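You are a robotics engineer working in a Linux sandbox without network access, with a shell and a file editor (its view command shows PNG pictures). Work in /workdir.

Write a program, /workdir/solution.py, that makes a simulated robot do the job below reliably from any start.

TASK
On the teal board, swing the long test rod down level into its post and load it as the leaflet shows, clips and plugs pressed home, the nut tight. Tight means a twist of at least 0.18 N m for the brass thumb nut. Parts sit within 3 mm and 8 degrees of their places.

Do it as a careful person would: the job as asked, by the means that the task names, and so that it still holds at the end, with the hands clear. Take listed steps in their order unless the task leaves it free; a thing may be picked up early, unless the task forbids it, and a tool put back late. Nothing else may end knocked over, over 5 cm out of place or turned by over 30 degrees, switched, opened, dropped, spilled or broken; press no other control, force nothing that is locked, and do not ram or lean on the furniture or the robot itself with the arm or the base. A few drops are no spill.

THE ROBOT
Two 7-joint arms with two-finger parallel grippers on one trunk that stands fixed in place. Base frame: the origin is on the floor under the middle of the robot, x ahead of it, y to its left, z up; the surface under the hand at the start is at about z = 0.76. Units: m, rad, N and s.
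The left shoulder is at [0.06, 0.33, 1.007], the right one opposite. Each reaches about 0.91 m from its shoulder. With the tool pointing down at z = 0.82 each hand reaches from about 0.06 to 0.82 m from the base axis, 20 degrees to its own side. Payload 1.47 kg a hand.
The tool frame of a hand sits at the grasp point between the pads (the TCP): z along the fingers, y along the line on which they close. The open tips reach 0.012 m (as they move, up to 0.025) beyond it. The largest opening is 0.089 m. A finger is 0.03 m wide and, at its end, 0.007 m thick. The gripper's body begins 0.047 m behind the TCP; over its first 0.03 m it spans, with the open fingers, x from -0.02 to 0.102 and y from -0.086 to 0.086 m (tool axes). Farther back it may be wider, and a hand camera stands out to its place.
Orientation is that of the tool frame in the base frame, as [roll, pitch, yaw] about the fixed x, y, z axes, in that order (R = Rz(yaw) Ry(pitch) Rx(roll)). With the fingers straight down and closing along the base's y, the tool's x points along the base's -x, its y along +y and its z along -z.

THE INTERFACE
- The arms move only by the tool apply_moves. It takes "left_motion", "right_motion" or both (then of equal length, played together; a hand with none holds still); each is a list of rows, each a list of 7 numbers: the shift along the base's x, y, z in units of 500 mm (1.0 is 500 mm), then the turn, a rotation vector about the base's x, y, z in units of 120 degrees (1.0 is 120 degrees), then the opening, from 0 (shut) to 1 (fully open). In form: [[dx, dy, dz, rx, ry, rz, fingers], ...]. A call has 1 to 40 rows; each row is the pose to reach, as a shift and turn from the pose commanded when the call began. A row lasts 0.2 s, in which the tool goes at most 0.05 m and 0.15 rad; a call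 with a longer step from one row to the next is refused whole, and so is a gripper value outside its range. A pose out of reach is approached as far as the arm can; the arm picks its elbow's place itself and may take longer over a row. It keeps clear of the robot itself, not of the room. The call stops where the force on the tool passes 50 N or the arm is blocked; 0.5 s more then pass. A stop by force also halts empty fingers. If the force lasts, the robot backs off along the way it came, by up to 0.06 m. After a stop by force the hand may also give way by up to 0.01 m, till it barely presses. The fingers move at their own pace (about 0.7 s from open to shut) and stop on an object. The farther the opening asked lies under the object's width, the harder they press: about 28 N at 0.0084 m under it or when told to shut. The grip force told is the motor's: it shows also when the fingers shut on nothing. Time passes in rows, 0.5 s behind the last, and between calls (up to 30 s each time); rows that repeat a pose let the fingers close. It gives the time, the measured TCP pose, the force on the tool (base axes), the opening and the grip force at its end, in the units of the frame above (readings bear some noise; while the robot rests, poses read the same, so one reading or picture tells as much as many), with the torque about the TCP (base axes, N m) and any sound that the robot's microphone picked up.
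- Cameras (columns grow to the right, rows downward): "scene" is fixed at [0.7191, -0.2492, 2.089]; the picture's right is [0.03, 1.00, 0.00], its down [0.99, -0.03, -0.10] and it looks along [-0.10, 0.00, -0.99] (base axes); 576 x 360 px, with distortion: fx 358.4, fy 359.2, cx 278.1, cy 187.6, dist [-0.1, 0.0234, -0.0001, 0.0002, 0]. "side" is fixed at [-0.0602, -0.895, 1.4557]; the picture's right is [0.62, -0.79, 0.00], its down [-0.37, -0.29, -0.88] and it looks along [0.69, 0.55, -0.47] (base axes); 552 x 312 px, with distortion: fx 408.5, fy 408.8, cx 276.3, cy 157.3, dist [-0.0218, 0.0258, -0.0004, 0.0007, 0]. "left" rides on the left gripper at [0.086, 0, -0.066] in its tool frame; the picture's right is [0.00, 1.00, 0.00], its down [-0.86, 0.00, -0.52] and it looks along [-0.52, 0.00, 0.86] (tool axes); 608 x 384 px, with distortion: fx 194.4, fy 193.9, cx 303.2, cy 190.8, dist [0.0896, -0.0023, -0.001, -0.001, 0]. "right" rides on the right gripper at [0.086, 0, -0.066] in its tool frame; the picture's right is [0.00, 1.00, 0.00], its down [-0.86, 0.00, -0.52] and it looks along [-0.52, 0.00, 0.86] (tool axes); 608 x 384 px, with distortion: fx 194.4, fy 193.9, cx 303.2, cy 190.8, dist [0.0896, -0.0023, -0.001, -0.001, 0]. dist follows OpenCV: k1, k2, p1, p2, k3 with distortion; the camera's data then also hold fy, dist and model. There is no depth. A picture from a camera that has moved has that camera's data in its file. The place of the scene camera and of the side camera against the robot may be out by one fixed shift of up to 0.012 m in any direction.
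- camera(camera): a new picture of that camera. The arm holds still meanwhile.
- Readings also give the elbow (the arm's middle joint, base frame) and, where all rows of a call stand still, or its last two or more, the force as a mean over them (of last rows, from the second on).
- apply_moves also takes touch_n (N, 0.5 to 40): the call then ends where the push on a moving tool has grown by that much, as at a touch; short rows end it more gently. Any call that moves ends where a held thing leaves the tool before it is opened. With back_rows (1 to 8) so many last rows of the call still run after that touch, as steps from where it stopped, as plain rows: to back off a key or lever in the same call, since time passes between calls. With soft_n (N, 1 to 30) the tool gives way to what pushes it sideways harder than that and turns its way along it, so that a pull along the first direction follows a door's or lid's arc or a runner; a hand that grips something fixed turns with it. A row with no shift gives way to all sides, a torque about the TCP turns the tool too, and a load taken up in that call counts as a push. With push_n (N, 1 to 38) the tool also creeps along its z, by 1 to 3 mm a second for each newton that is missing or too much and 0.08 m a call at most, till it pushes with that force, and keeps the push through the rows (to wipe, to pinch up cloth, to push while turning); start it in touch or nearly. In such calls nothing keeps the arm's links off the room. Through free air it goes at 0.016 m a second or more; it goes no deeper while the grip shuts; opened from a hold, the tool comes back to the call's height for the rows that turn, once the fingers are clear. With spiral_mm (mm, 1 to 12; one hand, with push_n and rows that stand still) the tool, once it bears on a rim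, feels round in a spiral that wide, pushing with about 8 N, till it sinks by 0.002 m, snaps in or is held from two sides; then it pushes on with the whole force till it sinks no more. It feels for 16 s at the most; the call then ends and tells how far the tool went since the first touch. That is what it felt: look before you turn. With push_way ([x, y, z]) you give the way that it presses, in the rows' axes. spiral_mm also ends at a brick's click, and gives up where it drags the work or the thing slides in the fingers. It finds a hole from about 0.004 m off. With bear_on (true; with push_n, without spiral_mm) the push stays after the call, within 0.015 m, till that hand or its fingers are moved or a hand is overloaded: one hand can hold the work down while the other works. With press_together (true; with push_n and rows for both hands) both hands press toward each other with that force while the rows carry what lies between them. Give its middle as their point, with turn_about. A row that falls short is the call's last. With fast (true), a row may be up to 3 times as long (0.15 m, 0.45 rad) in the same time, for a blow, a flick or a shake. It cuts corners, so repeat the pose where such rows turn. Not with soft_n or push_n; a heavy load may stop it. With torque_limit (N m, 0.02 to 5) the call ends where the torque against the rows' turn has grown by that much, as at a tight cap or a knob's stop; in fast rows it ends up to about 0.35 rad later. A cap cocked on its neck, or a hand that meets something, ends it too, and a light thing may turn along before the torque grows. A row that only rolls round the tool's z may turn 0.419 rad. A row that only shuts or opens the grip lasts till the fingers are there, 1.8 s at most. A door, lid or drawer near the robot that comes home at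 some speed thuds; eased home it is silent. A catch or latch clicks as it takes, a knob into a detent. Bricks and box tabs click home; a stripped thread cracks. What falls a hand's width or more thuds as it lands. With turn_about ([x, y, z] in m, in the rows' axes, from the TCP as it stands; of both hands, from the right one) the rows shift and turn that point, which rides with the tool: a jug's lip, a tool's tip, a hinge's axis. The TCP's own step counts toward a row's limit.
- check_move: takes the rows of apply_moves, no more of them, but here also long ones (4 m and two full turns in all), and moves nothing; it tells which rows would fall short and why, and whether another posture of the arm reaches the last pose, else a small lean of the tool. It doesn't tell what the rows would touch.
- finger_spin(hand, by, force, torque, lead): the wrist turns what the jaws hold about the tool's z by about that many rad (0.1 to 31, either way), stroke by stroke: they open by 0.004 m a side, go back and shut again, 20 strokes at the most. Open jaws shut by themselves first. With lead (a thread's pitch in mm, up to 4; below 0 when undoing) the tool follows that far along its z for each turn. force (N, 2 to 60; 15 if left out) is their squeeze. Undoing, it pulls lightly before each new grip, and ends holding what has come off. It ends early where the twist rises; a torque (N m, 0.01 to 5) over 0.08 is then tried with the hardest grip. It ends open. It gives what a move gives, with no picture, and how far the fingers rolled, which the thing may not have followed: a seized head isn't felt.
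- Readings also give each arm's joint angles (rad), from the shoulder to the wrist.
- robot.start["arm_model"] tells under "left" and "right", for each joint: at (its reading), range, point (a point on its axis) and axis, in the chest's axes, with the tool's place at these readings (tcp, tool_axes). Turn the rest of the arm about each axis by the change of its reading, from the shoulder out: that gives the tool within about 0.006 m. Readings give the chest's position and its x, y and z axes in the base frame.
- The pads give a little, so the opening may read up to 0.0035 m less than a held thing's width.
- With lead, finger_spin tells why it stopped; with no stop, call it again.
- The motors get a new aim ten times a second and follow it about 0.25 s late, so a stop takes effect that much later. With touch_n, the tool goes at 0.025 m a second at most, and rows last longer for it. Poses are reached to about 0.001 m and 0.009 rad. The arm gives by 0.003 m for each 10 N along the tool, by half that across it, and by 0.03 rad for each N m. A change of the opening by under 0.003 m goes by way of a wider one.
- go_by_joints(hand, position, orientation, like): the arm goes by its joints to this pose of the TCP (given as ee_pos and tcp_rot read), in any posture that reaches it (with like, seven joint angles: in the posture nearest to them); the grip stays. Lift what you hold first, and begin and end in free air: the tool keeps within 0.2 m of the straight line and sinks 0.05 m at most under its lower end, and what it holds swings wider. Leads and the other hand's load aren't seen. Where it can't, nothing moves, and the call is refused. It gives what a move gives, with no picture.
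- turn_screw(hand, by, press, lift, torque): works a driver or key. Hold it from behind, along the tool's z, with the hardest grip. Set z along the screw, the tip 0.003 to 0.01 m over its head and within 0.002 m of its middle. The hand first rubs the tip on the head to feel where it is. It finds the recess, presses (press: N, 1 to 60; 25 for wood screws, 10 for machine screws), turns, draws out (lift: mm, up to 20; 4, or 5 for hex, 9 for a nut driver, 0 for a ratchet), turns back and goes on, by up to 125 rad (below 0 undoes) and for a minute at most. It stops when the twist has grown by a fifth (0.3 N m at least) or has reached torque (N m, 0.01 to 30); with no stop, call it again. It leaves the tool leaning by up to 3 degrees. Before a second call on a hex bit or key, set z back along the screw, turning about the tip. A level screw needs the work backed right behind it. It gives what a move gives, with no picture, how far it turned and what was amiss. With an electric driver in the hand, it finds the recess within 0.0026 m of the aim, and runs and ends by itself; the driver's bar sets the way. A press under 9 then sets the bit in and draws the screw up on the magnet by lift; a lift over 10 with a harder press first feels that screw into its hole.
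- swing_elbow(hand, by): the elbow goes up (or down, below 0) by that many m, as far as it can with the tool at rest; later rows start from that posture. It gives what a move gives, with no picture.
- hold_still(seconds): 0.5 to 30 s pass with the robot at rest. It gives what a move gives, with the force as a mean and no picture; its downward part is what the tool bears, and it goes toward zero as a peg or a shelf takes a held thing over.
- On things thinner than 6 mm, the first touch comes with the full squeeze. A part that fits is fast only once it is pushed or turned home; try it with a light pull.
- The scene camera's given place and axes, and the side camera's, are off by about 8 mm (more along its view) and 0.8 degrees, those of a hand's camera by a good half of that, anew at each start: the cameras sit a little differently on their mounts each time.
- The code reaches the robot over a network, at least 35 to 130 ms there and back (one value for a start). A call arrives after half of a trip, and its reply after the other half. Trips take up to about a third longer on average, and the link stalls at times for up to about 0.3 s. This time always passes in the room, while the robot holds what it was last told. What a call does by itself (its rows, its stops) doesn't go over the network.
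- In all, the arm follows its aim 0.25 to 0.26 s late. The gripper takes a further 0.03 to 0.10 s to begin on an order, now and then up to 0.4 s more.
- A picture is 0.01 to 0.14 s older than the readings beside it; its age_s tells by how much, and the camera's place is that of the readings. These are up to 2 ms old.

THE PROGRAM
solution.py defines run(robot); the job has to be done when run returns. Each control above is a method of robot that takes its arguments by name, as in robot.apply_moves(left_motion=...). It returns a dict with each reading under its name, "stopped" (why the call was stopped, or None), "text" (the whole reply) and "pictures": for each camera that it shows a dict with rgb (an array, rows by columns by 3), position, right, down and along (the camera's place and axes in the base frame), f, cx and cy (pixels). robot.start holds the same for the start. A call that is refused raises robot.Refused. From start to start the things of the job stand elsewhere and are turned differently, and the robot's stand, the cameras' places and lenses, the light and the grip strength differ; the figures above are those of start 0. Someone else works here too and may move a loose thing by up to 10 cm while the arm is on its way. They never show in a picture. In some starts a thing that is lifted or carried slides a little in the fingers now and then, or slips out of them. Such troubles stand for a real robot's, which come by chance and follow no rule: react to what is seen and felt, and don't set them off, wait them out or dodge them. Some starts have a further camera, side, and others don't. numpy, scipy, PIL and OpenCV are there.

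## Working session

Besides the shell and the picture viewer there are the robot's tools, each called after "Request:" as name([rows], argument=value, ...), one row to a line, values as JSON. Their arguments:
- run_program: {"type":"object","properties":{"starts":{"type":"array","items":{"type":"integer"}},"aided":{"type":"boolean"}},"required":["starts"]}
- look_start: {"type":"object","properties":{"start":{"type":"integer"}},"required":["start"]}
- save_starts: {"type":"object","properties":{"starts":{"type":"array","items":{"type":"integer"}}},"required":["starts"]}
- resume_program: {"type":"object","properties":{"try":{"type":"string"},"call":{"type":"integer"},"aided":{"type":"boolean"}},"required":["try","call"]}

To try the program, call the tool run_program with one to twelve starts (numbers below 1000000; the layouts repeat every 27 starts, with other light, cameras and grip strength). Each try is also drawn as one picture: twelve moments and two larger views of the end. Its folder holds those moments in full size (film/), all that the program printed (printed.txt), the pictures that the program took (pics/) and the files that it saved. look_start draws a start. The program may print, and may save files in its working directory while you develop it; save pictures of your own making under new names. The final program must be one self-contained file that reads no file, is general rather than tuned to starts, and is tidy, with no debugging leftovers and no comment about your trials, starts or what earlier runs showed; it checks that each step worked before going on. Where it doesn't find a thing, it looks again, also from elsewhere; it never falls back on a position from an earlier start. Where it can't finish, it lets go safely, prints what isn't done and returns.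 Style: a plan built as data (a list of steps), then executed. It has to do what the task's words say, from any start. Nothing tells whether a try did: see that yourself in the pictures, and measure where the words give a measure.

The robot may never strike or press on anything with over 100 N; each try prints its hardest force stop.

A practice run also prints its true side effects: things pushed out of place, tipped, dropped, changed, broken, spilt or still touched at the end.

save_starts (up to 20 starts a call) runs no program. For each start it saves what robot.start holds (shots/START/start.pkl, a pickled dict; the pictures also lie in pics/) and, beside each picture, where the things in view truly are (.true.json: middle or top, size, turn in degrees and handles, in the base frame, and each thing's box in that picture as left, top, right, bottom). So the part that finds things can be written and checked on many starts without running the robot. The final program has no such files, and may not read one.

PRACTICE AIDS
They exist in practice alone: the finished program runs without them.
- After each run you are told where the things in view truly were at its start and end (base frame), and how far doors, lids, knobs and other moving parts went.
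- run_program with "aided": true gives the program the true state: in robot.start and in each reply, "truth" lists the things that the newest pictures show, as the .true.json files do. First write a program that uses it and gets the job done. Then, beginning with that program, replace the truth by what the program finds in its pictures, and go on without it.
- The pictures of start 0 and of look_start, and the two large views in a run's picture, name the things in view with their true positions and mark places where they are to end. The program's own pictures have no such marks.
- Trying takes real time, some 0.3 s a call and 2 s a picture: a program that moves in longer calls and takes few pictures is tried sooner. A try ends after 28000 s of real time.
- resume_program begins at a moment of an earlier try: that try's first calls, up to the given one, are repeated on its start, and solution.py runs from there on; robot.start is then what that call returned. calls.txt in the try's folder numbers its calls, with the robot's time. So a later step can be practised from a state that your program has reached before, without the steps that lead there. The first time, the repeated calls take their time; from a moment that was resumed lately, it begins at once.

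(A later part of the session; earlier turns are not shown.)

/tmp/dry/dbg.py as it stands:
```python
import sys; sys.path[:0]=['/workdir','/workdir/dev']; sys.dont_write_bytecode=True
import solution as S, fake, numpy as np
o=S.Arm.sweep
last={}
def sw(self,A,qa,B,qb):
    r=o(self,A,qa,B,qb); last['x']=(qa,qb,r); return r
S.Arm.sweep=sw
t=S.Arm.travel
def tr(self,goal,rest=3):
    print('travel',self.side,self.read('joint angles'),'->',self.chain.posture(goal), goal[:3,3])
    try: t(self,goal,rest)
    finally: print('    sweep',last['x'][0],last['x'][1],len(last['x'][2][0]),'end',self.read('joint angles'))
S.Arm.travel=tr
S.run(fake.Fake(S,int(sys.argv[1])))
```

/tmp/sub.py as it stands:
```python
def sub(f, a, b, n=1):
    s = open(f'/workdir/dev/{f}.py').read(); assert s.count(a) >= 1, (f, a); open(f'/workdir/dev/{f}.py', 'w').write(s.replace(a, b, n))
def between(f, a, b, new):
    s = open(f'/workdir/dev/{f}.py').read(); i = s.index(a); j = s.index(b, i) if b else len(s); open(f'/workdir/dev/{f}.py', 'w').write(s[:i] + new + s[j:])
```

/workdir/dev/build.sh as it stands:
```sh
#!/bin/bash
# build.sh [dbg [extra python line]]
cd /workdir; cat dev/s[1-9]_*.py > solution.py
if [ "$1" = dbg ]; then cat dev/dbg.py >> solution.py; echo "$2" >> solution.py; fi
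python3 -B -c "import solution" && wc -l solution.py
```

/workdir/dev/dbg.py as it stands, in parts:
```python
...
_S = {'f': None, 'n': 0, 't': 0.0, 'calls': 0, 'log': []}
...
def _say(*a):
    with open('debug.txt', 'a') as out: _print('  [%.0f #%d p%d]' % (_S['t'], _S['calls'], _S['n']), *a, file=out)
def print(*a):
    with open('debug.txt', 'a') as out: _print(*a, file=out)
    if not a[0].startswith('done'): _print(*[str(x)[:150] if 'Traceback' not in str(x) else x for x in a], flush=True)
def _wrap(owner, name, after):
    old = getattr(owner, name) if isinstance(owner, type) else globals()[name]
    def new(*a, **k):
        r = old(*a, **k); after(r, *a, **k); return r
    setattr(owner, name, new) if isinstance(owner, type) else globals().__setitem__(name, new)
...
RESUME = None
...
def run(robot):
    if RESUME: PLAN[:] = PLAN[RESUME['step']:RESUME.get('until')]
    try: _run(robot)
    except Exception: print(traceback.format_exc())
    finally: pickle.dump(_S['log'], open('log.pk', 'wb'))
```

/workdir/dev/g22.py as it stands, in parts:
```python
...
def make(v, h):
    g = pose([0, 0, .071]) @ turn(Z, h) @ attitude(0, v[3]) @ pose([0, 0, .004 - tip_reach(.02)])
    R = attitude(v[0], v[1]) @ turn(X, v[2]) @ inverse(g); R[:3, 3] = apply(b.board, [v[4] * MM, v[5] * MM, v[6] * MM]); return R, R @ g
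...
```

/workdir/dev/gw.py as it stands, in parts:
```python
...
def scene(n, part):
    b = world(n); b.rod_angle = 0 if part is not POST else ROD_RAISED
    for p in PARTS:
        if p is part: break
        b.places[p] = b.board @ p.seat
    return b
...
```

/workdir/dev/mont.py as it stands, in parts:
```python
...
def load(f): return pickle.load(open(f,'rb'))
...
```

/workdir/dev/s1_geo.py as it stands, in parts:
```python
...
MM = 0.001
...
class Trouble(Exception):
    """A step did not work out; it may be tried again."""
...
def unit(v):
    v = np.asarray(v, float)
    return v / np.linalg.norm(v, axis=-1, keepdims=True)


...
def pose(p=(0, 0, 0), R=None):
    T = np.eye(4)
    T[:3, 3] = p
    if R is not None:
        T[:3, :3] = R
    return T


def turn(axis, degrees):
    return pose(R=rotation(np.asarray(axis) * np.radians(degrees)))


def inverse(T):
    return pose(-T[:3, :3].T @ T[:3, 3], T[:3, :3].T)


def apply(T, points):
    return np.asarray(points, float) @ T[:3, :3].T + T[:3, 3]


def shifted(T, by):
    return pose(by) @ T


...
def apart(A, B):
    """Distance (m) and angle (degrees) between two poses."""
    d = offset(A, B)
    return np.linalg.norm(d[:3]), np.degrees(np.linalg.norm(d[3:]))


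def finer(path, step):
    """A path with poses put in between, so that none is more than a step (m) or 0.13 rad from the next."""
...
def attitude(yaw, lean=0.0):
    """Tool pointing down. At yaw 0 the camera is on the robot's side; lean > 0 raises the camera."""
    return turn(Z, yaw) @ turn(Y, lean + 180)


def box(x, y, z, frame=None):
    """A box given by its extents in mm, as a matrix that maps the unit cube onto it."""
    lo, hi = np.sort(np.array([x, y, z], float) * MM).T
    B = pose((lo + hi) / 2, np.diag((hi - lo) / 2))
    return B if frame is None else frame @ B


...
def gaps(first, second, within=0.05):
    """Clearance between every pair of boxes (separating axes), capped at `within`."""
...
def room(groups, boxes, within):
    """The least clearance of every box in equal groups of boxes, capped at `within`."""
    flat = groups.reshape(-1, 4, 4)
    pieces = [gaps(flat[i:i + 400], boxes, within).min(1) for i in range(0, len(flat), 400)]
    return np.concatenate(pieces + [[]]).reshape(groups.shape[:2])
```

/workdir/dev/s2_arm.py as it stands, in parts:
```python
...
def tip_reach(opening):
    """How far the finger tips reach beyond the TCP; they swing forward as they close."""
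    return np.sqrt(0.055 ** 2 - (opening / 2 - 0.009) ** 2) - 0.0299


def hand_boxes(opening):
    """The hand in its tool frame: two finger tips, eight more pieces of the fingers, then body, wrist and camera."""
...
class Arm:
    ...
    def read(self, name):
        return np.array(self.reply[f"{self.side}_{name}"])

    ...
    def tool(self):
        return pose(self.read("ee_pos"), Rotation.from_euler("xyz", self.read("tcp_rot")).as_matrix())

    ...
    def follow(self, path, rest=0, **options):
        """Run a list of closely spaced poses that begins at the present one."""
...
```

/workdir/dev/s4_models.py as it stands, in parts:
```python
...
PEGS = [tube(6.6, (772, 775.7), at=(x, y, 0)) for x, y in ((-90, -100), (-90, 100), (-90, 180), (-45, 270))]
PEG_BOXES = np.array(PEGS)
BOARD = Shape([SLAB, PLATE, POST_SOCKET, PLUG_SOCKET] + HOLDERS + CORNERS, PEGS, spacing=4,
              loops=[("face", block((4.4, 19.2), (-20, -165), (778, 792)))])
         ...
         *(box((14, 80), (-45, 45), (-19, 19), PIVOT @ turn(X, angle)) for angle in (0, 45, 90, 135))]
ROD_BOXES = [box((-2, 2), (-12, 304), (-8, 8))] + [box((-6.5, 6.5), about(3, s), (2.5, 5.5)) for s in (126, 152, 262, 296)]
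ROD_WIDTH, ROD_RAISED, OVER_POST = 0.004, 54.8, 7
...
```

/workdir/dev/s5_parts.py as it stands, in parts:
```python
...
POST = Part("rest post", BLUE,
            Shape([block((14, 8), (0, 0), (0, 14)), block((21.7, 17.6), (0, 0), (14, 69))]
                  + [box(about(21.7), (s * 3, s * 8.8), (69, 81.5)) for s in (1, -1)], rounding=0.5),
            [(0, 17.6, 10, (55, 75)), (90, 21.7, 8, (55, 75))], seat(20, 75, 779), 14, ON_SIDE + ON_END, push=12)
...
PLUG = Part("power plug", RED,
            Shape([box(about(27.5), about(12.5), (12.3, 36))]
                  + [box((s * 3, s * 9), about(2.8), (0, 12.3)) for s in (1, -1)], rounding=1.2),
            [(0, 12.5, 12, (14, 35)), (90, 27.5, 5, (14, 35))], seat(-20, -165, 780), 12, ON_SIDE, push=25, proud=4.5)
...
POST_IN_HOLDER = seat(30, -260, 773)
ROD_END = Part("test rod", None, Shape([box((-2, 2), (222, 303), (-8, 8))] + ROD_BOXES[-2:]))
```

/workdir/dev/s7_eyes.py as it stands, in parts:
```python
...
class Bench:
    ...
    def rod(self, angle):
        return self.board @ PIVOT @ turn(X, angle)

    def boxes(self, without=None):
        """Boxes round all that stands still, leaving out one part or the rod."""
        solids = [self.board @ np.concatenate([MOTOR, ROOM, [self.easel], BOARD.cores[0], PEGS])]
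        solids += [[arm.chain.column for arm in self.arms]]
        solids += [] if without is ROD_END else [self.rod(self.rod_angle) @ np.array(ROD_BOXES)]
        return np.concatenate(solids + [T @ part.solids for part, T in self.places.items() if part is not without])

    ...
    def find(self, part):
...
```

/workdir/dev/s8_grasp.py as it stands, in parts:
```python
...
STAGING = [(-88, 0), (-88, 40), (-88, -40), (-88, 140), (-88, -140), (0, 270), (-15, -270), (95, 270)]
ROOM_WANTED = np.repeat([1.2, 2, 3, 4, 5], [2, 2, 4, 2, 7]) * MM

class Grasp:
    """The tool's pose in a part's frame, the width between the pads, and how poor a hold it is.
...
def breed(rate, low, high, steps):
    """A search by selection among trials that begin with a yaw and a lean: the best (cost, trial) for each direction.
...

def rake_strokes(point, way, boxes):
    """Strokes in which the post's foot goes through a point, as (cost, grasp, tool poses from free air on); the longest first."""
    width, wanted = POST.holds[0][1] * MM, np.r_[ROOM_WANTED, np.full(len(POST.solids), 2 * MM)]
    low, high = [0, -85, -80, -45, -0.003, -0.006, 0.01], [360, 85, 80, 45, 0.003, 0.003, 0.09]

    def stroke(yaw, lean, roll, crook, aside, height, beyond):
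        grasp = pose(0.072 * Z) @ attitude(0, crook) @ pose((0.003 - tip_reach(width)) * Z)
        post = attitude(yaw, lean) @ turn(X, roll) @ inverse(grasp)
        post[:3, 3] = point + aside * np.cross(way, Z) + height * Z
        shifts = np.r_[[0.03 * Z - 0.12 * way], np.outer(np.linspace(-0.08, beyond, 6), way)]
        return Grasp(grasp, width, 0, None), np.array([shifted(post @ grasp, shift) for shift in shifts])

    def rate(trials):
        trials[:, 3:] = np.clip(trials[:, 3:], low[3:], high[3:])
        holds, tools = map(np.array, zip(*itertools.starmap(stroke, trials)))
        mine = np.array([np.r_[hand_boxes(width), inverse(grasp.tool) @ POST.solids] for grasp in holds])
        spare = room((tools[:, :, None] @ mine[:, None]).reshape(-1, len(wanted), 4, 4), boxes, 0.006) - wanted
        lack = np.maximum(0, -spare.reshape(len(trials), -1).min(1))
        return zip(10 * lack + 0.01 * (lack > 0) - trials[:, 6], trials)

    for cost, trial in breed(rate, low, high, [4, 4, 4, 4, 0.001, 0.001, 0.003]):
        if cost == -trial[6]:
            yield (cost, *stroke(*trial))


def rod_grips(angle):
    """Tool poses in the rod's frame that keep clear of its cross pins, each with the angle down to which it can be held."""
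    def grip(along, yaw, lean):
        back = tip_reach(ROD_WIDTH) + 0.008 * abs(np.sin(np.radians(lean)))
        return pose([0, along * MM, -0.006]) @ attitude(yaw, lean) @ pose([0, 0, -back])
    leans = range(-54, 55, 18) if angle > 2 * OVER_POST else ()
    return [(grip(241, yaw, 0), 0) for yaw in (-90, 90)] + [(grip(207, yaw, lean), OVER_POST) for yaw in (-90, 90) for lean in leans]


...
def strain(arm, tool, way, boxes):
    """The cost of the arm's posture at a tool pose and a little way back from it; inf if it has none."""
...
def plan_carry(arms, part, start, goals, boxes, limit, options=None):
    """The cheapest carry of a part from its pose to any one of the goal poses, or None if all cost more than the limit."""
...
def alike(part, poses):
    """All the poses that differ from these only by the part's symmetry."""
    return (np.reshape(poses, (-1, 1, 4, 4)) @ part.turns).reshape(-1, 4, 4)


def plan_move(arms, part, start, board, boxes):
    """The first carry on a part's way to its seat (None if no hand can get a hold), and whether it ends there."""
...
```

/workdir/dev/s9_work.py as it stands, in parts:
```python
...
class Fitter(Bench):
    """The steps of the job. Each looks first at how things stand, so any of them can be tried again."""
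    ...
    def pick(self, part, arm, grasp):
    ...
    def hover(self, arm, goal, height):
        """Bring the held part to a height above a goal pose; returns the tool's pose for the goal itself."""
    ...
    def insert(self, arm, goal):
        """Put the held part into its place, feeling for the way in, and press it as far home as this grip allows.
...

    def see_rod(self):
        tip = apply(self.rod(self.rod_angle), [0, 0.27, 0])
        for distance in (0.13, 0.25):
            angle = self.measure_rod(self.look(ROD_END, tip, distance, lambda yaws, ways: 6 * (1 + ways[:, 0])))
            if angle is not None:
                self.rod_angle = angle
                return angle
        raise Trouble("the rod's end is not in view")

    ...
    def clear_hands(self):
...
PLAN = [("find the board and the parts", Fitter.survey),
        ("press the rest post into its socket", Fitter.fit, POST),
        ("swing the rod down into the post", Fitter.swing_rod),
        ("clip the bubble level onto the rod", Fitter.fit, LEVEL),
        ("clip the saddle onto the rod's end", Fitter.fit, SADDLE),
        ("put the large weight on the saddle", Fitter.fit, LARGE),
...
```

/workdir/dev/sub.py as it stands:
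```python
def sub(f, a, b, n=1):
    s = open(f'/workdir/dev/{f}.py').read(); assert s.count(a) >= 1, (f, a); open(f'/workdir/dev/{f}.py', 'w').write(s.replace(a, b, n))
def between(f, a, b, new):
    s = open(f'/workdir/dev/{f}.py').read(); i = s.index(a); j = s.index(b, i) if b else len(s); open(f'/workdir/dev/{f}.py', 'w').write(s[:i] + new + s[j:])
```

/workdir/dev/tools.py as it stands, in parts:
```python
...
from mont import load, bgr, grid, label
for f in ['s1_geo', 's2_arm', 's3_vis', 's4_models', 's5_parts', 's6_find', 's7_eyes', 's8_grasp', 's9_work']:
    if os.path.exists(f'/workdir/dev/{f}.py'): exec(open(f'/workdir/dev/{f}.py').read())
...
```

```bash
cd /workdir; cat > /tmp/e.py <<'E'
exec(open('/workdir/dev/sub.py').read())
sub('s8_grasp', '0.003, 0.003, 0.09]', '0.003, 0.003, 0.12]')
sub('s8_grasp', '''as (cost, grasp, tool poses from free air on); the longest first."""''', '''as (grasp, tool poses from free air on); the longest first."""''')
sub('s8_grasp', '''            yield (cost, *stroke(*trial))
''', '''            yield stroke(*trial)


def plan_rake(arms, start, point, way, boxes):
    """The carry that takes the post from its pose and back, and its poses in the longest stroke that this arm can make."""
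    for (grasp, tools), arm, T in itertools.product(rake_strokes(point, way, boxes), arms, alike(POST, start)):
        if all(strain(arm, tool, -way, boxes) < np.inf for tool in tools):
            carry = plan_carry([arm], POST, T, [T], boxes, 9.0, [grasp])
            if carry:
                return carry, tools @ inverse(grasp.tool)
    raise Trouble("there is no room to rake")
''')
sub('s7_eyes', '''    def boxes(self, without=None):
        """Boxes round all that stands still, leaving out one part or the rod."""''', '''    def boxes(self, *without):
        """Boxes round all that stands still, leaving out some parts or the rod."""''')
sub('s7_eyes', "solids += [] if without is ROD_END else", "solids += [] if ROD_END in without else")
sub('s7_eyes', "if part is not without])", "if part not in without])")
sub('s4_models', "PEG_BOXES = np.array(PEGS)\n", "")
sub('s4_models', "ROD_BOXES = [", "GAP, GAP_WAY = box((110, 180), (-200, -60), (760, 800)), unit([-0.15, -1, 0])\nROD_BOXES = [")
sub('s9_work', '''    def see_rod(self):''', '''    def rake(self, part):
        """Take the post as a rake, push a part along the gap behind the motor with it, and put it back."""
        bulk, way = apply(self.places[part], part.bulk), self.board[:3, :3] @ GAP_WAY
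        carry, stroke = plan_rake(self.arms, self.find(POST), bulk, way, self.boxes(POST, part))
        arm, self.places[POST] = carry.arm, carry.goal
        self.pick(POST, arm, carry.grasp)
        self.hover(arm, stroke[0], 0.0)
        tools = stroke @ inverse(arm.hold.T)
        arm.follow(finer([arm.tool, tools[1], tools[-1]], 0.005), rest=2, touch_n=5)
        self.places[part] = shifted(self.places[part], way * max(0.0, (apply(arm.tool, arm.hold.T[:3, 3]) - bulk) @ way + 0.015))
        arm.follow(finer([arm.tool, tools[1], tools[0]], 0.01), rest=2, touch_n=8)
        self.insert(arm, min(alike(POST, self.board @ POST_IN_HOLDER), key=lambda T: apart(T, carry.goal)[1]))

    def clear_gap(self):
        """Rake out what lies so deep in the gap behind the motor that no hand can get at it."""
        inside = [part for part, T in self.places.items() if gaps(T @ part.solids, [self.board @ GAP]).min() < 0]
        for part in inside:
            for _ in range(3):
                with contextlib.suppress(Trouble):
                    if plan_move(self.arms, part, self.find(part), self.board, self.boxes(POST, part))[0]:
                        break
                    self.rake(part)
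                self.clear_hands()

    def see_rod(self):''')
sub('s9_work', '''        ("press the rest post into its socket"''', '''        ("bring all parts within a hand's reach", Fitter.clear_gap),
        ("press the rest post into its socket"''')
E
python3 /tmp/e.py; grep -n PEG_BOXES dev/s[1-9]_*.py; cat >> dev/dbg.py <<'E'
_wrap(None, 'plan_rake', lambda r, *a: _say('rake', r[0].arm.side, (apply(inverse(_S['f'].board), r[1][-1][:3, 3]) * 1000).round(), r[1][-1][:3, 2]))
E
python3 - <<'E'
import pickle
L = pickle.load(open('/workdir/runs/023_start192/log.pk','rb'))
for e in L[6:11]: print(e['n'], e['calls'], e['subject'], list(e['places']))
E
sed -n 20,28p runs/023_start192/calls.txt | cut -c1-150
```

```text
7 17 None ['rest post']
8 19 None ['rest post']
9 23 rest post ['rest post', 'bubble level', 'medium weight', 'small weight', 'thumb nut', 'power plug', 'large weight', 'weight saddle']
10 26 rest post ['rest post', 'bubble level', 'medium weight', 'small weight', 'thumb nut', 'power plug', 'large weight', 'weight saddle']
11 33 rest post ['rest post', 'bubble level', 'medium weight', 'small weight', 'thumb nut', 'power plug', 'large weight', 'weight saddle']
20 57.7 s apply_moves
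21 59.6 s apply_moves
22 63.2 s apply_moves
23 63.3 s camera
24 69.6 s apply_moves
25 71.6 s apply_moves
26 71.7 s camera
27 81.5 s apply_moves
28 82.7 s apply_moves
```

```bash
cd /workdir; python3 - <<'E'
s = open('dev/dbg.py').read()
s = s.replace("if RESUME: PLAN[:] = PLAN[RESUME['step']:RESUME.get('until')]", "if RESUME: PLAN[:] = [PLAN[i] for i in RESUME['steps']] if 'steps' in RESUME else PLAN[RESUME['step']:RESUME.get('until')]")
open('dev/dbg.py','w').write(s)
E
dev/build.sh dbg "RESUME = {'log':'/workdir/runs/023_start192/log.pk','picture':10,'layout':3,'steps':[1,2,3,11,12]}"
```

```text
2243 solution.py
```

Request:
resume_program(try="023_start192", call=26, aided=true)

```text
start 192: the program ran to its end; ended at 1581 s after 467 calls; force stops 0; side effects: none; picture: runs/024_start192/film.png
truly, at the start (base frame, m): large test weight middle [0.451, 0.316, 0.778], turned -99.0 degrees; medium test weight middle [0.292, 0.244, 0.772], turned 30.0 degrees; small test weight middle [0.335, 0.333, 0.777], turned -71.0 degrees; forked rest post middle [0.475, -0.24, 0.814], turned -90.0 degrees; weight saddle middle [0.319, 0.037, 0.807], turned 128.0 degrees; brass thumb nut middle [0.334, -0.319, 0.772], turned 179.0 degrees; clip-on bubble level middle [0.287, -0.213, 0.774], turned 90.0 degrees; power link plug middle [0.587, -0.119, 0.779], turned 124.0 degrees; long test rod middle [0.465, -0.03, 0.977], turned to 54.8 degrees (shut 0.0, open 55.0); torque stand middle [0.48, 0.02, 0.882], turned -90.0 degrees; torque test kit board middle [0.445, 0.02, 0.775], turned -90.0 degrees; torque test leaflet middle [0.732, 0.321, 0.893], turned -94.0 degrees
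truly, at the end (base frame, m): large test weight middle [0.451, 0.316, 0.778], turned -99.0 degrees; medium test weight middle [0.351, 0.024, 0.788], turned -170.0 degrees; small test weight middle [0.335, 0.333, 0.777], turned -71.0 degrees; forked rest post middle [0.465, 0.095, 0.82], turned -90.0 degrees; weight saddle middle [0.319, 0.037, 0.807], turned 128.0 degrees; brass thumb nut middle [0.334, -0.319, 0.772], turned 180.0 degrees; clip-on bubble level middle [0.287, -0.213, 0.774], turned 90.0 degrees; power link plug middle [0.6, -0.148, 0.77], turned 106.0 degrees
truly, parts that move: long test rod turns from 0 (shut) to 55 (open) degrees: 54.8 at the start, -0.1 to 54.8 on the way, -0.1 at the end; red motor switch turns from -12 (shut) to 12 (open) degrees: 12 at the start, 12 to 12 on the way, 12 at the end; yellow pointer turns from 0 (shut) to 140 (open) degrees: 97 at the start, 97 to 97 on the way, 97 at the end
trouble (press the power plug into its socket): no hand can get at the power plug
trouble (press the power plug into its socket): no hand can get at the power plug
trouble (press the power plug into its socket): no hand can get at the power plug
trouble (press the power plug into its socket): no hand can get at the power plug
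trouble (press the power plug into its socket): no hand can get at the power plug
trouble (press the power plug into its socket): no hand can get at the power plug
trouble (press the power plug into its socket): no hand can get at the power plug
trouble (press the power plug into its socket): no hand can get at the power plug
trouble (press the power plug into its socket): no hand can get at the power plug
trouble (press the power plug into its socket): no hand can get at the power plug
NOT DONE: press the power plug into its socket
```

```bash
cd /workdir; grep -v swing runs/024_start192/debug.txt | head -60 | cut -c1-230
```

```text
  [85 #31 p2] inspect power plug [ 149. -130.  773.] tilt 59 -> [ 141. -139.  779.] tilt 116 0.68,0.78 TRUE-est [ 0.4 -0.1  0.3] tilt +1
  [123 #37 p4] inspect rest post [  30. -259.  816.] tilt 1 -> [  30. -260.  813.] tilt 0 0.76,0.92 TRUE-est [-0.  -0.3  1.4] tilt -0
  [123 #37 p4] rake left [ 139. -191.  779.] [-0.16  0.89  0.43]
  [160 #41 p5] confirm 0.92
  [167 #45 p6] confirm 0.91
  [171 #48 p7] hold moved 2.3 0.79 w18.3 TRUE-est [ 0.5 -0.1 -3.6] tilt -0
  [171 #48 p7] NO LOW ROUTE
  [171 #48 p7] NO LOW ROUTE
  [171 #48 p7] route 60 rows, risk max 1.42
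  [201 #52 p8] hold moved 1.1 0.82 w18.3 TRUE-est [ 1.7  0.6 -3.9] tilt -0
  [225 #59 p8] NO LOW ROUTE
  [225 #59 p8] NO LOW ROUTE
  [225 #59 p8] route 59 rows, risk max 1.42
  [260 #67 p9] hold moved 2.1 0.90 w18.3 TRUE-est [ 1.3  0.1 -1.9] tilt +3
  [266 #72 p10] hold moved 1.2 0.89 w18.3 TRUE-est [ 1.5 -0.4 -0.4] tilt +3
  [274 #77 p10] left {'touch_n': 3} F [ 0.  -0.5  0.8] w18.3 [  30. -260.  827.] tilt 0 | stopped in row 4 (left hand): the force on the tool changed by as much as was asked; the commanded pose now lies on the row's line, as far a
  [291 #78 p10] left {'push_n': 12, 'spiral_mm': 4} F [-2.2  2.7  6.7] w18.3 [  31. -259.  826.] tilt 0 | the left tool went since the first touch: [0.0006, 0.0006, -0.0007]
  [298 #84 p11] hold moved 0.1 0.79 w18.3 TRUE-est [ 3.1  0.9 -0.5] tilt +5
  [312 #93 p11] left {'touch_n': 3} F [ 0.  -1.4  1.1] w18.3 [  30. -256.  826.] tilt 0 | stopped in row 4 (left hand): the force on the tool changed by as much as was asked; the commanded pose now lies on the row's line, as far a
  [324 #94 p11] left {'push_n': 12, 'spiral_mm': 4} F [ 0.1 -0.3  0.8] w18.3 [  29. -253.  814.] tilt 2 | the left tool went since the first touch: [-0.0004, 0.0054, -0.0117] / stopped in row 3 (left hand): it sank and bears again
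  [326 #95 p11] left {'push_n': 12} F [-0.8  3.  11.9] w18.3 [  30. -253.  814.] tilt 2 | 
  [373 #109 p14] inspect power plug [ 131. -210.  779.] tilt 116 -> [ 154. -167.  770.] tilt 104 0.80,0.85 TRUE-est [-0.1 -0.7 -0.4] tilt -1
  [408 #115 p16] inspect rest post [  30. -253.  814.] tilt 2 -> [  30. -257.  815.] tilt 6 0.85,0.88 TRUE-est [ 0.5 -0.7 -0.1] tilt -0
  [447 #120 p18] inspect power plug [ 154. -167.  770.] tilt 104 -> [ 165. -164.  767.] tilt 76 0.86,0.83 TRUE-est [-11.8  -3.9   2.8] tilt +27
  [469 #125 p20] inspect rest post [  30. -257.  815.] tilt 6 -> [  30. -256.  815.] tilt 6 0.97,0.89 TRUE-est [ 0.3 -0.7 -0.1] tilt +0
done: bring all parts within a hand's reach
  [507 #130 p22] inspect rest post [  30. -256.  815.] tilt 6 -> [  30. -256.  815.] tilt 6 0.87,0.87 TRUE-est [ 0.4 -0.9 -0.3] tilt +0
  [507 #130 p22] plan  left 2.0 [90.  22.5  0.  14. ] direct
  [533 #137 p23] confirm 0.76
  [549 #147 p24] confirm 0.97
  [553 #150 p25] hold moved 0.5 0.82 w22.0 TRUE-est [-0.7  0.2  1.1] tilt +0
  [553 #150 p25] route 43 rows, risk max 0.26
  [572 #157 p26] hold moved 0.1 0.72 w22.0 TRUE-est [-0.7  0.   0.9] tilt -0
  [580 #162 p26] left {'touch_n': 3} F [ 0.  -0.8  0.4] w22.0 seat+[-0.44 -0.33  0.77] a0.3 | heard: snap / stopped in row 6 (left hand): the force on the tool changed by as much as was asked; the commanded pose now lies on the ro
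  [582 #163 p26] left {'push_n': 12} F [-4.2  3.8 12.9] w22.0 seat+[-0.37 -0.4   0.68] a0.4 | 
  [587 #166 p27] seen in seat True seat+[-0.79 -0.23  0.  ] a0.0 0.68 TRUE-est [0.5 0.1 0.2] tilt +0
done: press the rest post into its socket
  [600 #170 p28] rod 54.10000000000005 1.14
  [641 #187 p28] right {'push_n': 10} F [-6.2 -6.4  9.4] w4.8 [ 19.81 105.94 874.1 ] | 
  [662 #195 p29] rod 1.7763568394002505e-15 1.27
  [684 #202 p31] inspect power plug [ 165. -164.  767.] tilt 76 -> [ 154. -168.  771.] tilt 106 0.86,0.66 TRUE-est [ 0.7 -0.3 -0.7] tilt -3
trouble (press the power plug into its socket): no hand can get at the power plug
  [698 #206 p33] inspect power plug [ 154. -168.  771.] tilt 106 -> [ 163. -167.  771.] tilt 61 0.80,0.80 TRUE-est [-8.8 -1.4 -0.8] tilt +42
trouble (press the power plug into its socket): no hand can get at the power plug
  [712 #210 p35] inspect power plug [ 163. -167.  771.] tilt 61 -> False 0.66,0.66 TRUE-est [-8.8 -1.4 -0.8] tilt +42
  [751 #222 p39] inspect power plug [ 166. -163.  769.] tilt 82 -> False 0.69,0.62 TRUE-est [-11.5  -4.7   1.3] tilt +21
  [783 #230 p42] inspect power plug [  44. -189.  794.] tilt 99 -> False 0.75,0.64 TRUE-est [110.2  20.9 -23.7] tilt +4
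  [851 #255 p50] inspect power plug [ 154. -168.  771.] tilt 104 -> [ 165. -165.  767.] tilt 74 0.78,0.70 TRUE-est [-10.7  -3.5   2.9] tilt +29
trouble (press the power plug into its socket): no hand can get at the power plug
  [866 #259 p52] inspect power plug [ 165. -165.  767.] tilt 74 -> False 0.68,0.67 TRUE-est [-10.7  -3.5   2.9] tilt +29
  [891 #269 p56] inspect power plug [ 166. -164.  768.] tilt 75 -> False 0.67,0.67 TRUE-est [-11.3  -4.2   2.2] tilt +28
  [912 #276 p59] inspect power plug [  46. -186.  791.] tilt 89 -> False 0.74,0.59 TRUE-est [109.2  17.9 -21.3] tilt +14
  [960 #295 p67] inspect power plug [-141.  222.  778.] tilt 122 -> False 0.44,0.71 TRUE-est [ 295.9 -390.5   -7.8] tilt -19
  [971 #299 p69] inspect power plug [-161.  235.  769.] tilt 89 -> False 0.64,0.62 TRUE-est [ 316.1 -403.3    1.2] tilt +14
  [993 #305 p71] inspect power plug [ 154. -168.  771.] tilt 98 -> [ 166. -164.  767.] tilt 77 0.79,0.81 TRUE-est [-11.   -3.9   3.1] tilt +26
trouble (press the power plug into its socket): no hand can get at the power plug
  [1018 #310 p73] inspect power plug [ 166. -164.  767.] tilt 77 -> [ 166. -164.  767.] tilt 77 0.60,0.89 TRUE-est [-11.3  -4.    3. ] tilt +26
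trouble (press the power plug into its socket): no hand can get at the power plug
  [1044 #315 p75] inspect power plug [ 166. -164.  767.] tilt 77 -> [ 163. -167.  771.] tilt 63 0.83,0.83 TRUE-est [-8.6 -1.1 -1. ] tilt +40
trouble (press the power plug into its socket): no hand can get at the power plug
```

View /workdir/runs/024_start192/film.png

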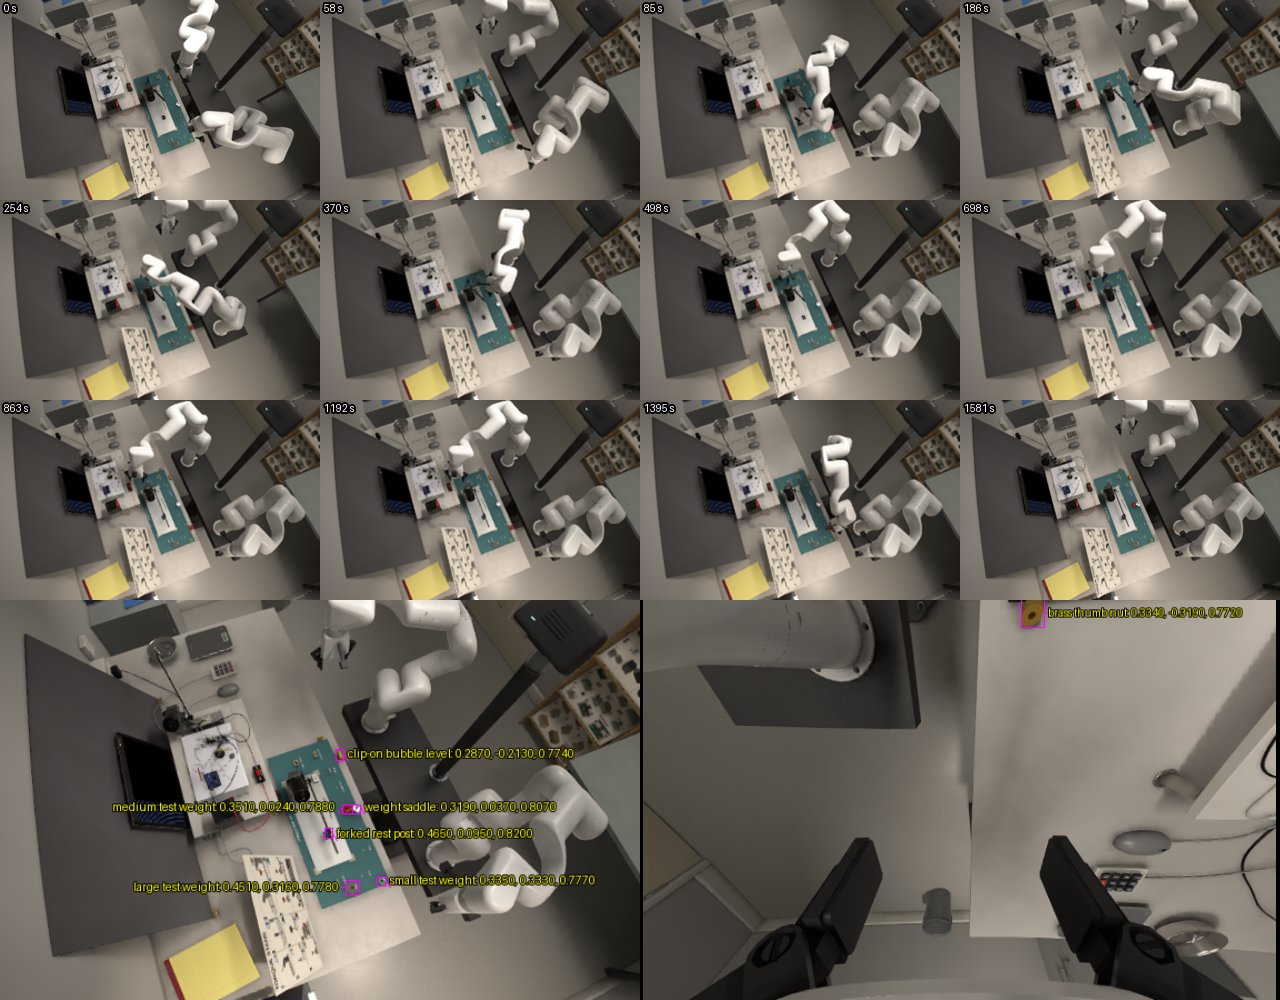

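```bash
cd /workdir; cat > dev/g24.py <<'E'
exec(open('/workdir/dev/gw.py').read())
b = scene(57, POST); P = b.places[PLUG]; b.places.pop(POST); boxes = b.boxes(PLUG); bulk = apply(P, PLUG.bulk)
cases = {'0': (bulk + .009 * X - .003 * Z, unit([-.25, -1, .08])), '1': (bulk + .012 * X - .004 * Z, unit([-.3, -1, .1])), '2': (bulk + .009 * X - .005 * Z, unit([-.15, -1, .1])), '3': (bulk + .012 * X - .005 * Z, unit([-.1, -1, .05]))}
for k in sys.argv[1]:
    p, way = cases[k]; t0 = time.time(); S = list(rake_strokes(p, way, boxes)); print('case', k, (apply(inverse(b.board), p) * 1000).round(), '%.0fs' % (time.time() - t0), len(S))
    for g, tools in S[:6]:
        post = tools[-1] @ inverse(g.tool)
        print('  ', (apply(inverse(b.board), post[:3, 3]) * 1000).round(), post[:3, 2].round(2), post[:3, 0].round(2), tools[3][:3, 2].round(2), [a.side[0] for a in b.arms if all(strain(a, t, -t[:3, 2], boxes) < np.inf for t in tools[[0, 3, -1]])], flush=True)
E
(python3 dev/g24.py 02 > /tmp/a.txt &  python3 dev/g24.py 13 > /tmp/b.txt; wait); cat /tmp/a.txt /tmp/b.txt
```

```text
case 0 [ 155. -136.  773.] 26s 1
   [ 144. -168.  778.] [-0.28  0.82  0.5 ] [ 0.93  0.37 -0.07] [-0.01 -0.89 -0.46] ['l']
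case 2 [ 155. -136.  771.] 25s 0
case 1 [ 158. -136.  772.] 26s 0
case 3 [ 158. -136.  771.] 31s 6
   [ 152. -169.  775.] [-0.21  0.89  0.41] [-0.58  0.22 -0.78] [ 0.2  -0.88 -0.42] ['l']
   [ 153. -166.  775.] [-0.15  0.89  0.43] [0.95 0.02 0.3 ] [ 0.14 -0.89 -0.44] ['l']
   [ 153. -166.  775.] [-0.16  0.89  0.43] [0.96 0.04 0.29] [ 0.12 -0.89 -0.44] ['l']
   [ 153. -161.  774.] [-0.13  0.83  0.54] [-0.72  0.29 -0.63] [ 0.37 -0.88 -0.29] ['l']
   [ 153. -160.  774.] [-0.18  0.85  0.49] [-0.74  0.22 -0.64] [ 0.16 -0.84 -0.51] ['l']
   [ 154. -152.  775.] [-0.31  0.79  0.53] [-0.92 -0.39  0.04] [ 0.4  -0.75 -0.53] []
```

```bash
cd /workdir; cat > /tmp/e.py <<'E'
exec(open('/workdir/dev/sub.py').read())
between('s8_grasp', 'def rake_strokes(', 'def rod_grips(', '''def rake_strokes(frame, boxes):
    """Strokes of the post's foot along RAKE_WAY in a frame, and on from there, as (grasp, tool poses); the longest first."""
    width, wanted = POST.holds[0][1] * MM, np.r_[ROOM_WANTED, np.full(len(POST.solids), 1.5 * MM)]
    low, high = [0, -85, -80, -45, -0.002, -0.003, 0.01], [360, 85, 80, 45, 0.002, 0.002, 0.1]

    def stroke(yaw, lean, roll, crook, aside, height, beyond):
        grasp = pose(0.072 * Z) @ attitude(0, crook) @ pose((0.003 - tip_reach(width)) * Z)
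        post = attitude(yaw, lean) @ turn(X, roll) @ inverse(grasp)
        post[:3, 3] = aside, 0, height
        way = apply(frame, np.r_[RAKE_WAY, RAKE_WAY[-1] - np.outer([0.5, 1], [0.1, 1, 0]) * beyond])
        return Grasp(grasp, width, 0, None), np.array([shifted(post @ grasp, point) for point in way])

    def rate(trials):
        trials[:, 3:] = np.clip(trials[:, 3:], low[3:], high[3:])
        holds, tools = map(np.array, zip(*itertools.starmap(stroke, trials)))
        mine = np.array([np.r_[hand_boxes(width), inverse(grasp.tool) @ POST.solids] for grasp in holds])
        spare = room((tools[:, :, None] @ mine[:, None]).reshape(-1, len(wanted), 4, 4), boxes, 0.006) - wanted
        lack = np.maximum(0, -spare.reshape(len(trials), -1).min(1))
        return zip(10 * lack + 0.01 * (lack > 0) - trials[:, 6], trials)

    for cost, trial in breed(rate, low, high, [4, 4, 4, 4, 0.001, 0.001, 0.003]):
        if cost == -trial[6]:
            yield stroke(*trial)


def plan_rake(arms, start, frame, boxes):
    """The carry that takes the post from its pose and back, and its poses in the longest stroke that this arm can make."""
    for (grasp, tools), arm, T in itertools.product(rake_strokes(frame, boxes), arms, alike(POST, start)):
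        if all(strain(arm, tool, -tool[:3, 2], boxes) < np.inf for tool in tools):
            carry = plan_carry([arm], POST, T, [T], boxes, 9.0, [grasp])
            if carry:
                return carry, tools @ inverse(grasp.tool)
    raise Trouble("there is no room to rake")


''')
sub('s4_models', "GAP, GAP_WAY = box((110, 180), (-200, -60), (760, 800)), unit([-0.15, -1, 0])", "GAP = box((110, 180), (-200, -60), (760, 800))")
sub('s8_grasp', "ROOM_WANTED =", "RAKE_WAY = np.array([(4, 110, 35), (6, 60, 10), (15, 26, -4), (8, 13, -1), (-4, -9, 3)]) * MM\nROOM_WANTED =")
between('s9_work', '    def rake(self', '    def see_rod(', '''    def rake(self, part):
        """Take the post as a rake, push a part onto the board and along the gap behind the motor with it, and put it back."""
        frame = pose(apply(self.places[part], part.bulk), self.board[:3, :3])
        carry, stroke = plan_rake(self.arms, self.find(POST), frame, self.boxes(POST, part))
        arm, self.places[POST] = carry.arm, carry.goal
        self.pick(POST, arm, carry.grasp)
        self.hover(arm, stroke[0], 0.0)
        tools = list(stroke @ inverse(arm.hold.T))
        if not arm.follow(finer([arm.tool] + tools[1:], 0.005), rest=2, touch_n=5):
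            self.places[part] = shifted(self.places[part], (stroke[-1][:3, 3] - frame[:3, 3]) * [1.2, 1.2, 0])
        passed = [tool for tool in tools if tool[1, 3] > arm.tool[1, 3]]
        arm.follow(finer([arm.tool] + passed[::-1], 0.01), rest=2, touch_n=8)
        self.insert(arm, min(alike(POST, self.board @ POST_IN_HOLDER), key=lambda T: apart(T, carry.goal)[1]))

    def clear_gap(self):
        """Rake out what lies so deep in the gap behind the motor that no hand can get at it."""
        inside = [part for part, T in self.places.items() if gaps(T @ part.solids, [self.board @ GAP]).min() < 0]
        for part in inside:
            with contextlib.suppress(Trouble):
                for _ in range(3):
                    if plan_move(self.arms, part, self.find(part), self.board, self.boxes(POST, part))[0]:
                        break
                    self.rake(part)
            self.clear_hands()

''')
E
python3 /tmp/e.py; cat > dev/g24.py <<'E'
exec(open('/workdir/dev/gw.py').read())
b = scene(57, POST); P = b.places[PLUG]; b.places.pop(POST); boxes = b.boxes(PLUG); bulk = apply(P, PLUG.bulk)
cases = {'0': [(4, 110, 35), (6, 60, 10), (15, 26, -4), (8, 13, -1), (-4, -9, 3)], '1': [(4, 110, 35), (6, 60, 10), (12, 26, -2), (8, 13, -1), (-4, -9, 3)]}
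for k in sys.argv[1]:
    RAKE_WAY = np.array(cases[k]) * MM; t0 = time.time(); S = list(rake_strokes(pose(bulk), boxes)); print('case', k, '%.0fs' % (time.time() - t0), len(S))
    for g, tools in S[:6]:
        post = tools[-1] @ inverse(g.tool)
        print('  ', (apply(inverse(b.board), (tools[2] @ inverse(g.tool))[:3, 3]) * 1000).round(), (apply(inverse(b.board), post[:3, 3]) * 1000).round(), post[:3, 2].round(2), post[:3, 0].round(2), tools[3][:3, 2].round(2), [a.side[0] for a in b.arms if all(strain(a, t, -t[:3, 2], boxes) < np.inf for t in tools[[0, 3, -1]])], flush=True)
E
(python3 dev/g24.py 0 > /tmp/a.txt &  python3 dev/g24.py 1 > /tmp/b.txt; wait); cat /tmp/a.txt /tmp/b.txt
```

```text
case 0 21s 14
   [ 159. -110.  774.] [ 136. -187.  781.] [-0.09  0.9   0.43] [0.99 0.04 0.12] [ 0.04 -0.9  -0.44] ['l']
   [ 159. -110.  774.] [ 136. -185.  781.] [-0.07  0.9   0.44] [1.   0.05 0.07] [ 0.04 -0.9  -0.44] ['l']
   [ 159. -110.  774.] [ 136. -184.  781.] [-0.08  0.89  0.45] [ 1.    0.1  -0.01] [ 0.02 -0.89 -0.45] ['l']
   [ 160. -110.  773.] [ 138. -180.  780.] [-0.25  0.85  0.46] [0.97 0.26 0.04] [-0.07 -0.89 -0.45] ['l']
   [ 159. -110.  774.] [ 137. -175.  781.] [-0.09  0.9   0.43] [-0.33  0.38 -0.87] [ 0.14 -0.95 -0.28] ['l']
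   [ 159. -110.  774.] [ 137. -171.  781.] [-0.17  0.9   0.41] [-0.48  0.28 -0.83] [ 0.18 -0.9  -0.39] ['l']
case 1 25s 17
   [ 157. -110.  775.] [ 137. -187.  780.] [-0.01  0.9   0.43] [ 0.99 -0.06  0.15] [ 0.11 -0.9  -0.41] ['l']
   [ 157. -110.  775.] [ 137. -186.  780.] [-0.03  0.91  0.42] [ 0.96 -0.09  0.26] [ 0.09 -0.91 -0.4 ] ['l']
   [ 156. -110.  776.] [ 136. -184.  781.] [-0.01  0.9   0.43] [-0.57  0.35 -0.74] [ 0.12 -0.96 -0.27] ['l']
   [ 160. -110.  776.] [ 140. -181.  781.] [-0.13  0.94  0.33] [-0.2   0.3  -0.93] [ 0.12 -0.93 -0.35] ['l']
   [ 159. -110.  776.] [ 139. -180.  781.] [-0.1   0.96  0.27] [-0.16  0.26 -0.95] [ 0.08 -0.93 -0.37] ['l']
   [ 158. -110.  774.] [ 139. -178.  779.] [-0.18  0.87  0.46] [ 0.96  0.26 -0.1 ] [ 0.11 -0.89 -0.45] ['l']
```

```bash
cd /workdir; dev/build.sh dbg "RESUME = {'log':'/workdir/runs/023_start192/log.pk','picture':10,'layout':3,'steps':[1]}"
```

```text
2245 solution.py
```

Request:
resume_program(try="023_start192", call=26, aided=true)

```text
start 192: the program ran to its end; ended at 322 s after 71 calls; force stops 0; side effects: none; picture: runs/025_start192/film.png
truly, at the start (base frame, m): large test weight middle [0.451, 0.316, 0.778], turned -99.0 degrees; medium test weight middle [0.292, 0.244, 0.772], turned 30.0 degrees; small test weight middle [0.335, 0.333, 0.777], turned -71.0 degrees; forked rest post middle [0.475, -0.24, 0.814], turned -90.0 degrees; weight saddle middle [0.319, 0.037, 0.807], turned 128.0 degrees; brass thumb nut middle [0.334, -0.319, 0.772], turned 179.0 degrees; clip-on bubble level middle [0.287, -0.213, 0.774], turned 90.0 degrees; power link plug middle [0.587, -0.119, 0.779], turned 124.0 degrees; long test rod middle [0.465, -0.03, 0.977], turned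 to 54.8 degrees (shut 0.0, open 55.0); torque stand middle [0.48, 0.02, 0.882], turned -90.0 degrees; torque test kit board middle [0.445, 0.02, 0.775], turned -90.0 degrees; torque test leaflet middle [0.732, 0.321, 0.893], turned -94.0 degrees
truly, at the end (base frame, m): large test weight middle [0.451, 0.316, 0.778], turned -99.0 degrees; medium test weight middle [0.292, 0.244, 0.772], turned 30.0 degrees; small test weight middle [0.335, 0.333, 0.777], turned -71.0 degrees; forked rest post middle [0.343, 0.011, 0.783], turned -153.0 degrees; weight saddle middle [0.319, 0.037, 0.807], turned 128.0 degrees; brass thumb nut middle [0.334, -0.319, 0.772], turned 179.0 degrees; clip-on bubble level middle [0.287, -0.213, 0.774], turned 90.0 degrees; power link plug middle [0.6, -0.151, 0.766], turned -178.0 degrees; torque test kit board middle [0.445, 0.02, 0.775], turned -90.0 degrees; torque stand middle [0.48, 0.02, 0.882], turned -90.0 degrees; long test rod middle [0.465, -0.03, 0.977], turned to 54.7 degrees (shut 0.0, open 55.0); black switch box middle [0.638, -0.21, 0.865], turned -90.0 degrees; red motor switch middle [0.638, -0.21, 0.878], turned to 12.0 degrees (shut -12.0, open 12.0); red battery lead middle [0.693, -0.05, 0.88]
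truly, parts that move: long test rod turns from 0 (shut) to 55 (open) degrees: 54.8 at the start, 54.7 to 54.8 on the way, 54.7 at the end; red motor switch turns from -12 (shut) to 12 (open) degrees: 12 at the start, 12 to 12 on the way, 12 at the end
```

```bash
cd /workdir; grep -v swing runs/025_start192/debug.txt | head -60 | cut -c1-200
```

```text
  [86 #31 p2] inspect power plug [ 149. -130.  773.] tilt 59 -> [ 141. -139.  778.] tilt 116 0.69,0.74 TRUE-est [0.4 0.2 0.6] tilt +1
  [124 #37 p4] inspect rest post [  30. -259.  816.] tilt 1 -> [  30. -260.  813.] tilt 0 0.75,0.94 TRUE-est [-0.1 -0.1  1.4] tilt -0
  [124 #37 p4] rake left [ 138. -182.  781.] [-0.28  0.85  0.44]
  [165 #41 p5] confirm 0.71
  [178 #50 p6] confirm 0.74
  [182 #53 p7] hold moved 0.2 0.64 w18.1 TRUE-est [ 0.3  0.9 -1. ] tilt +1
  [182 #53 p7] NO LOW ROUTE
  [182 #53 p7] NO LOW ROUTE
  [182 #53 p7] route 47 rows, risk max 1.44
  [219 #61 p8] hold moved 0.7 0.76 w17.9 TRUE-est [ 1.1 -0.  -0.9] tilt -1
  [243 #68 p8] NO LOW ROUTE
  [243 #68 p8] NO LOW ROUTE
  [243 #68 p8] route 61 rows, risk max 1.44
  [277 #76 p9] hold moved 3.2 0.47 w17.9 TRUE-est [ 3.3 -0.1  3.9] tilt +4
  [283 #81 p10] hold moved 11.5 0.59 w17.9 TRUE-est [ 7.2  0.4 -7.2] tilt +3
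  [283 #81 p10] route 11 rows, risk max 0.16
  [294 #87 p11] hold moved 1.8 0.58 w17.9 TRUE-est [ 6.3 -0.4 -5.9] tilt +4
  [300 #92 p12] hold moved 8.9 0.57 w17.9 TRUE-est [  9.6   0.4 -14.3] tilt +4
  [300 #92 p12] route 59 rows, risk max 0.15
  [318 #95 p12] left {'touch_n': 3} F [-0.5  0.3 -0.4] w17.9 [-88.  -1. 789.] tilt 90 | stopped in row 4 (left hand): the force on the tool changed by as much as was asked; the commanded pose now lies
done: bring all parts within a hand's reach
```

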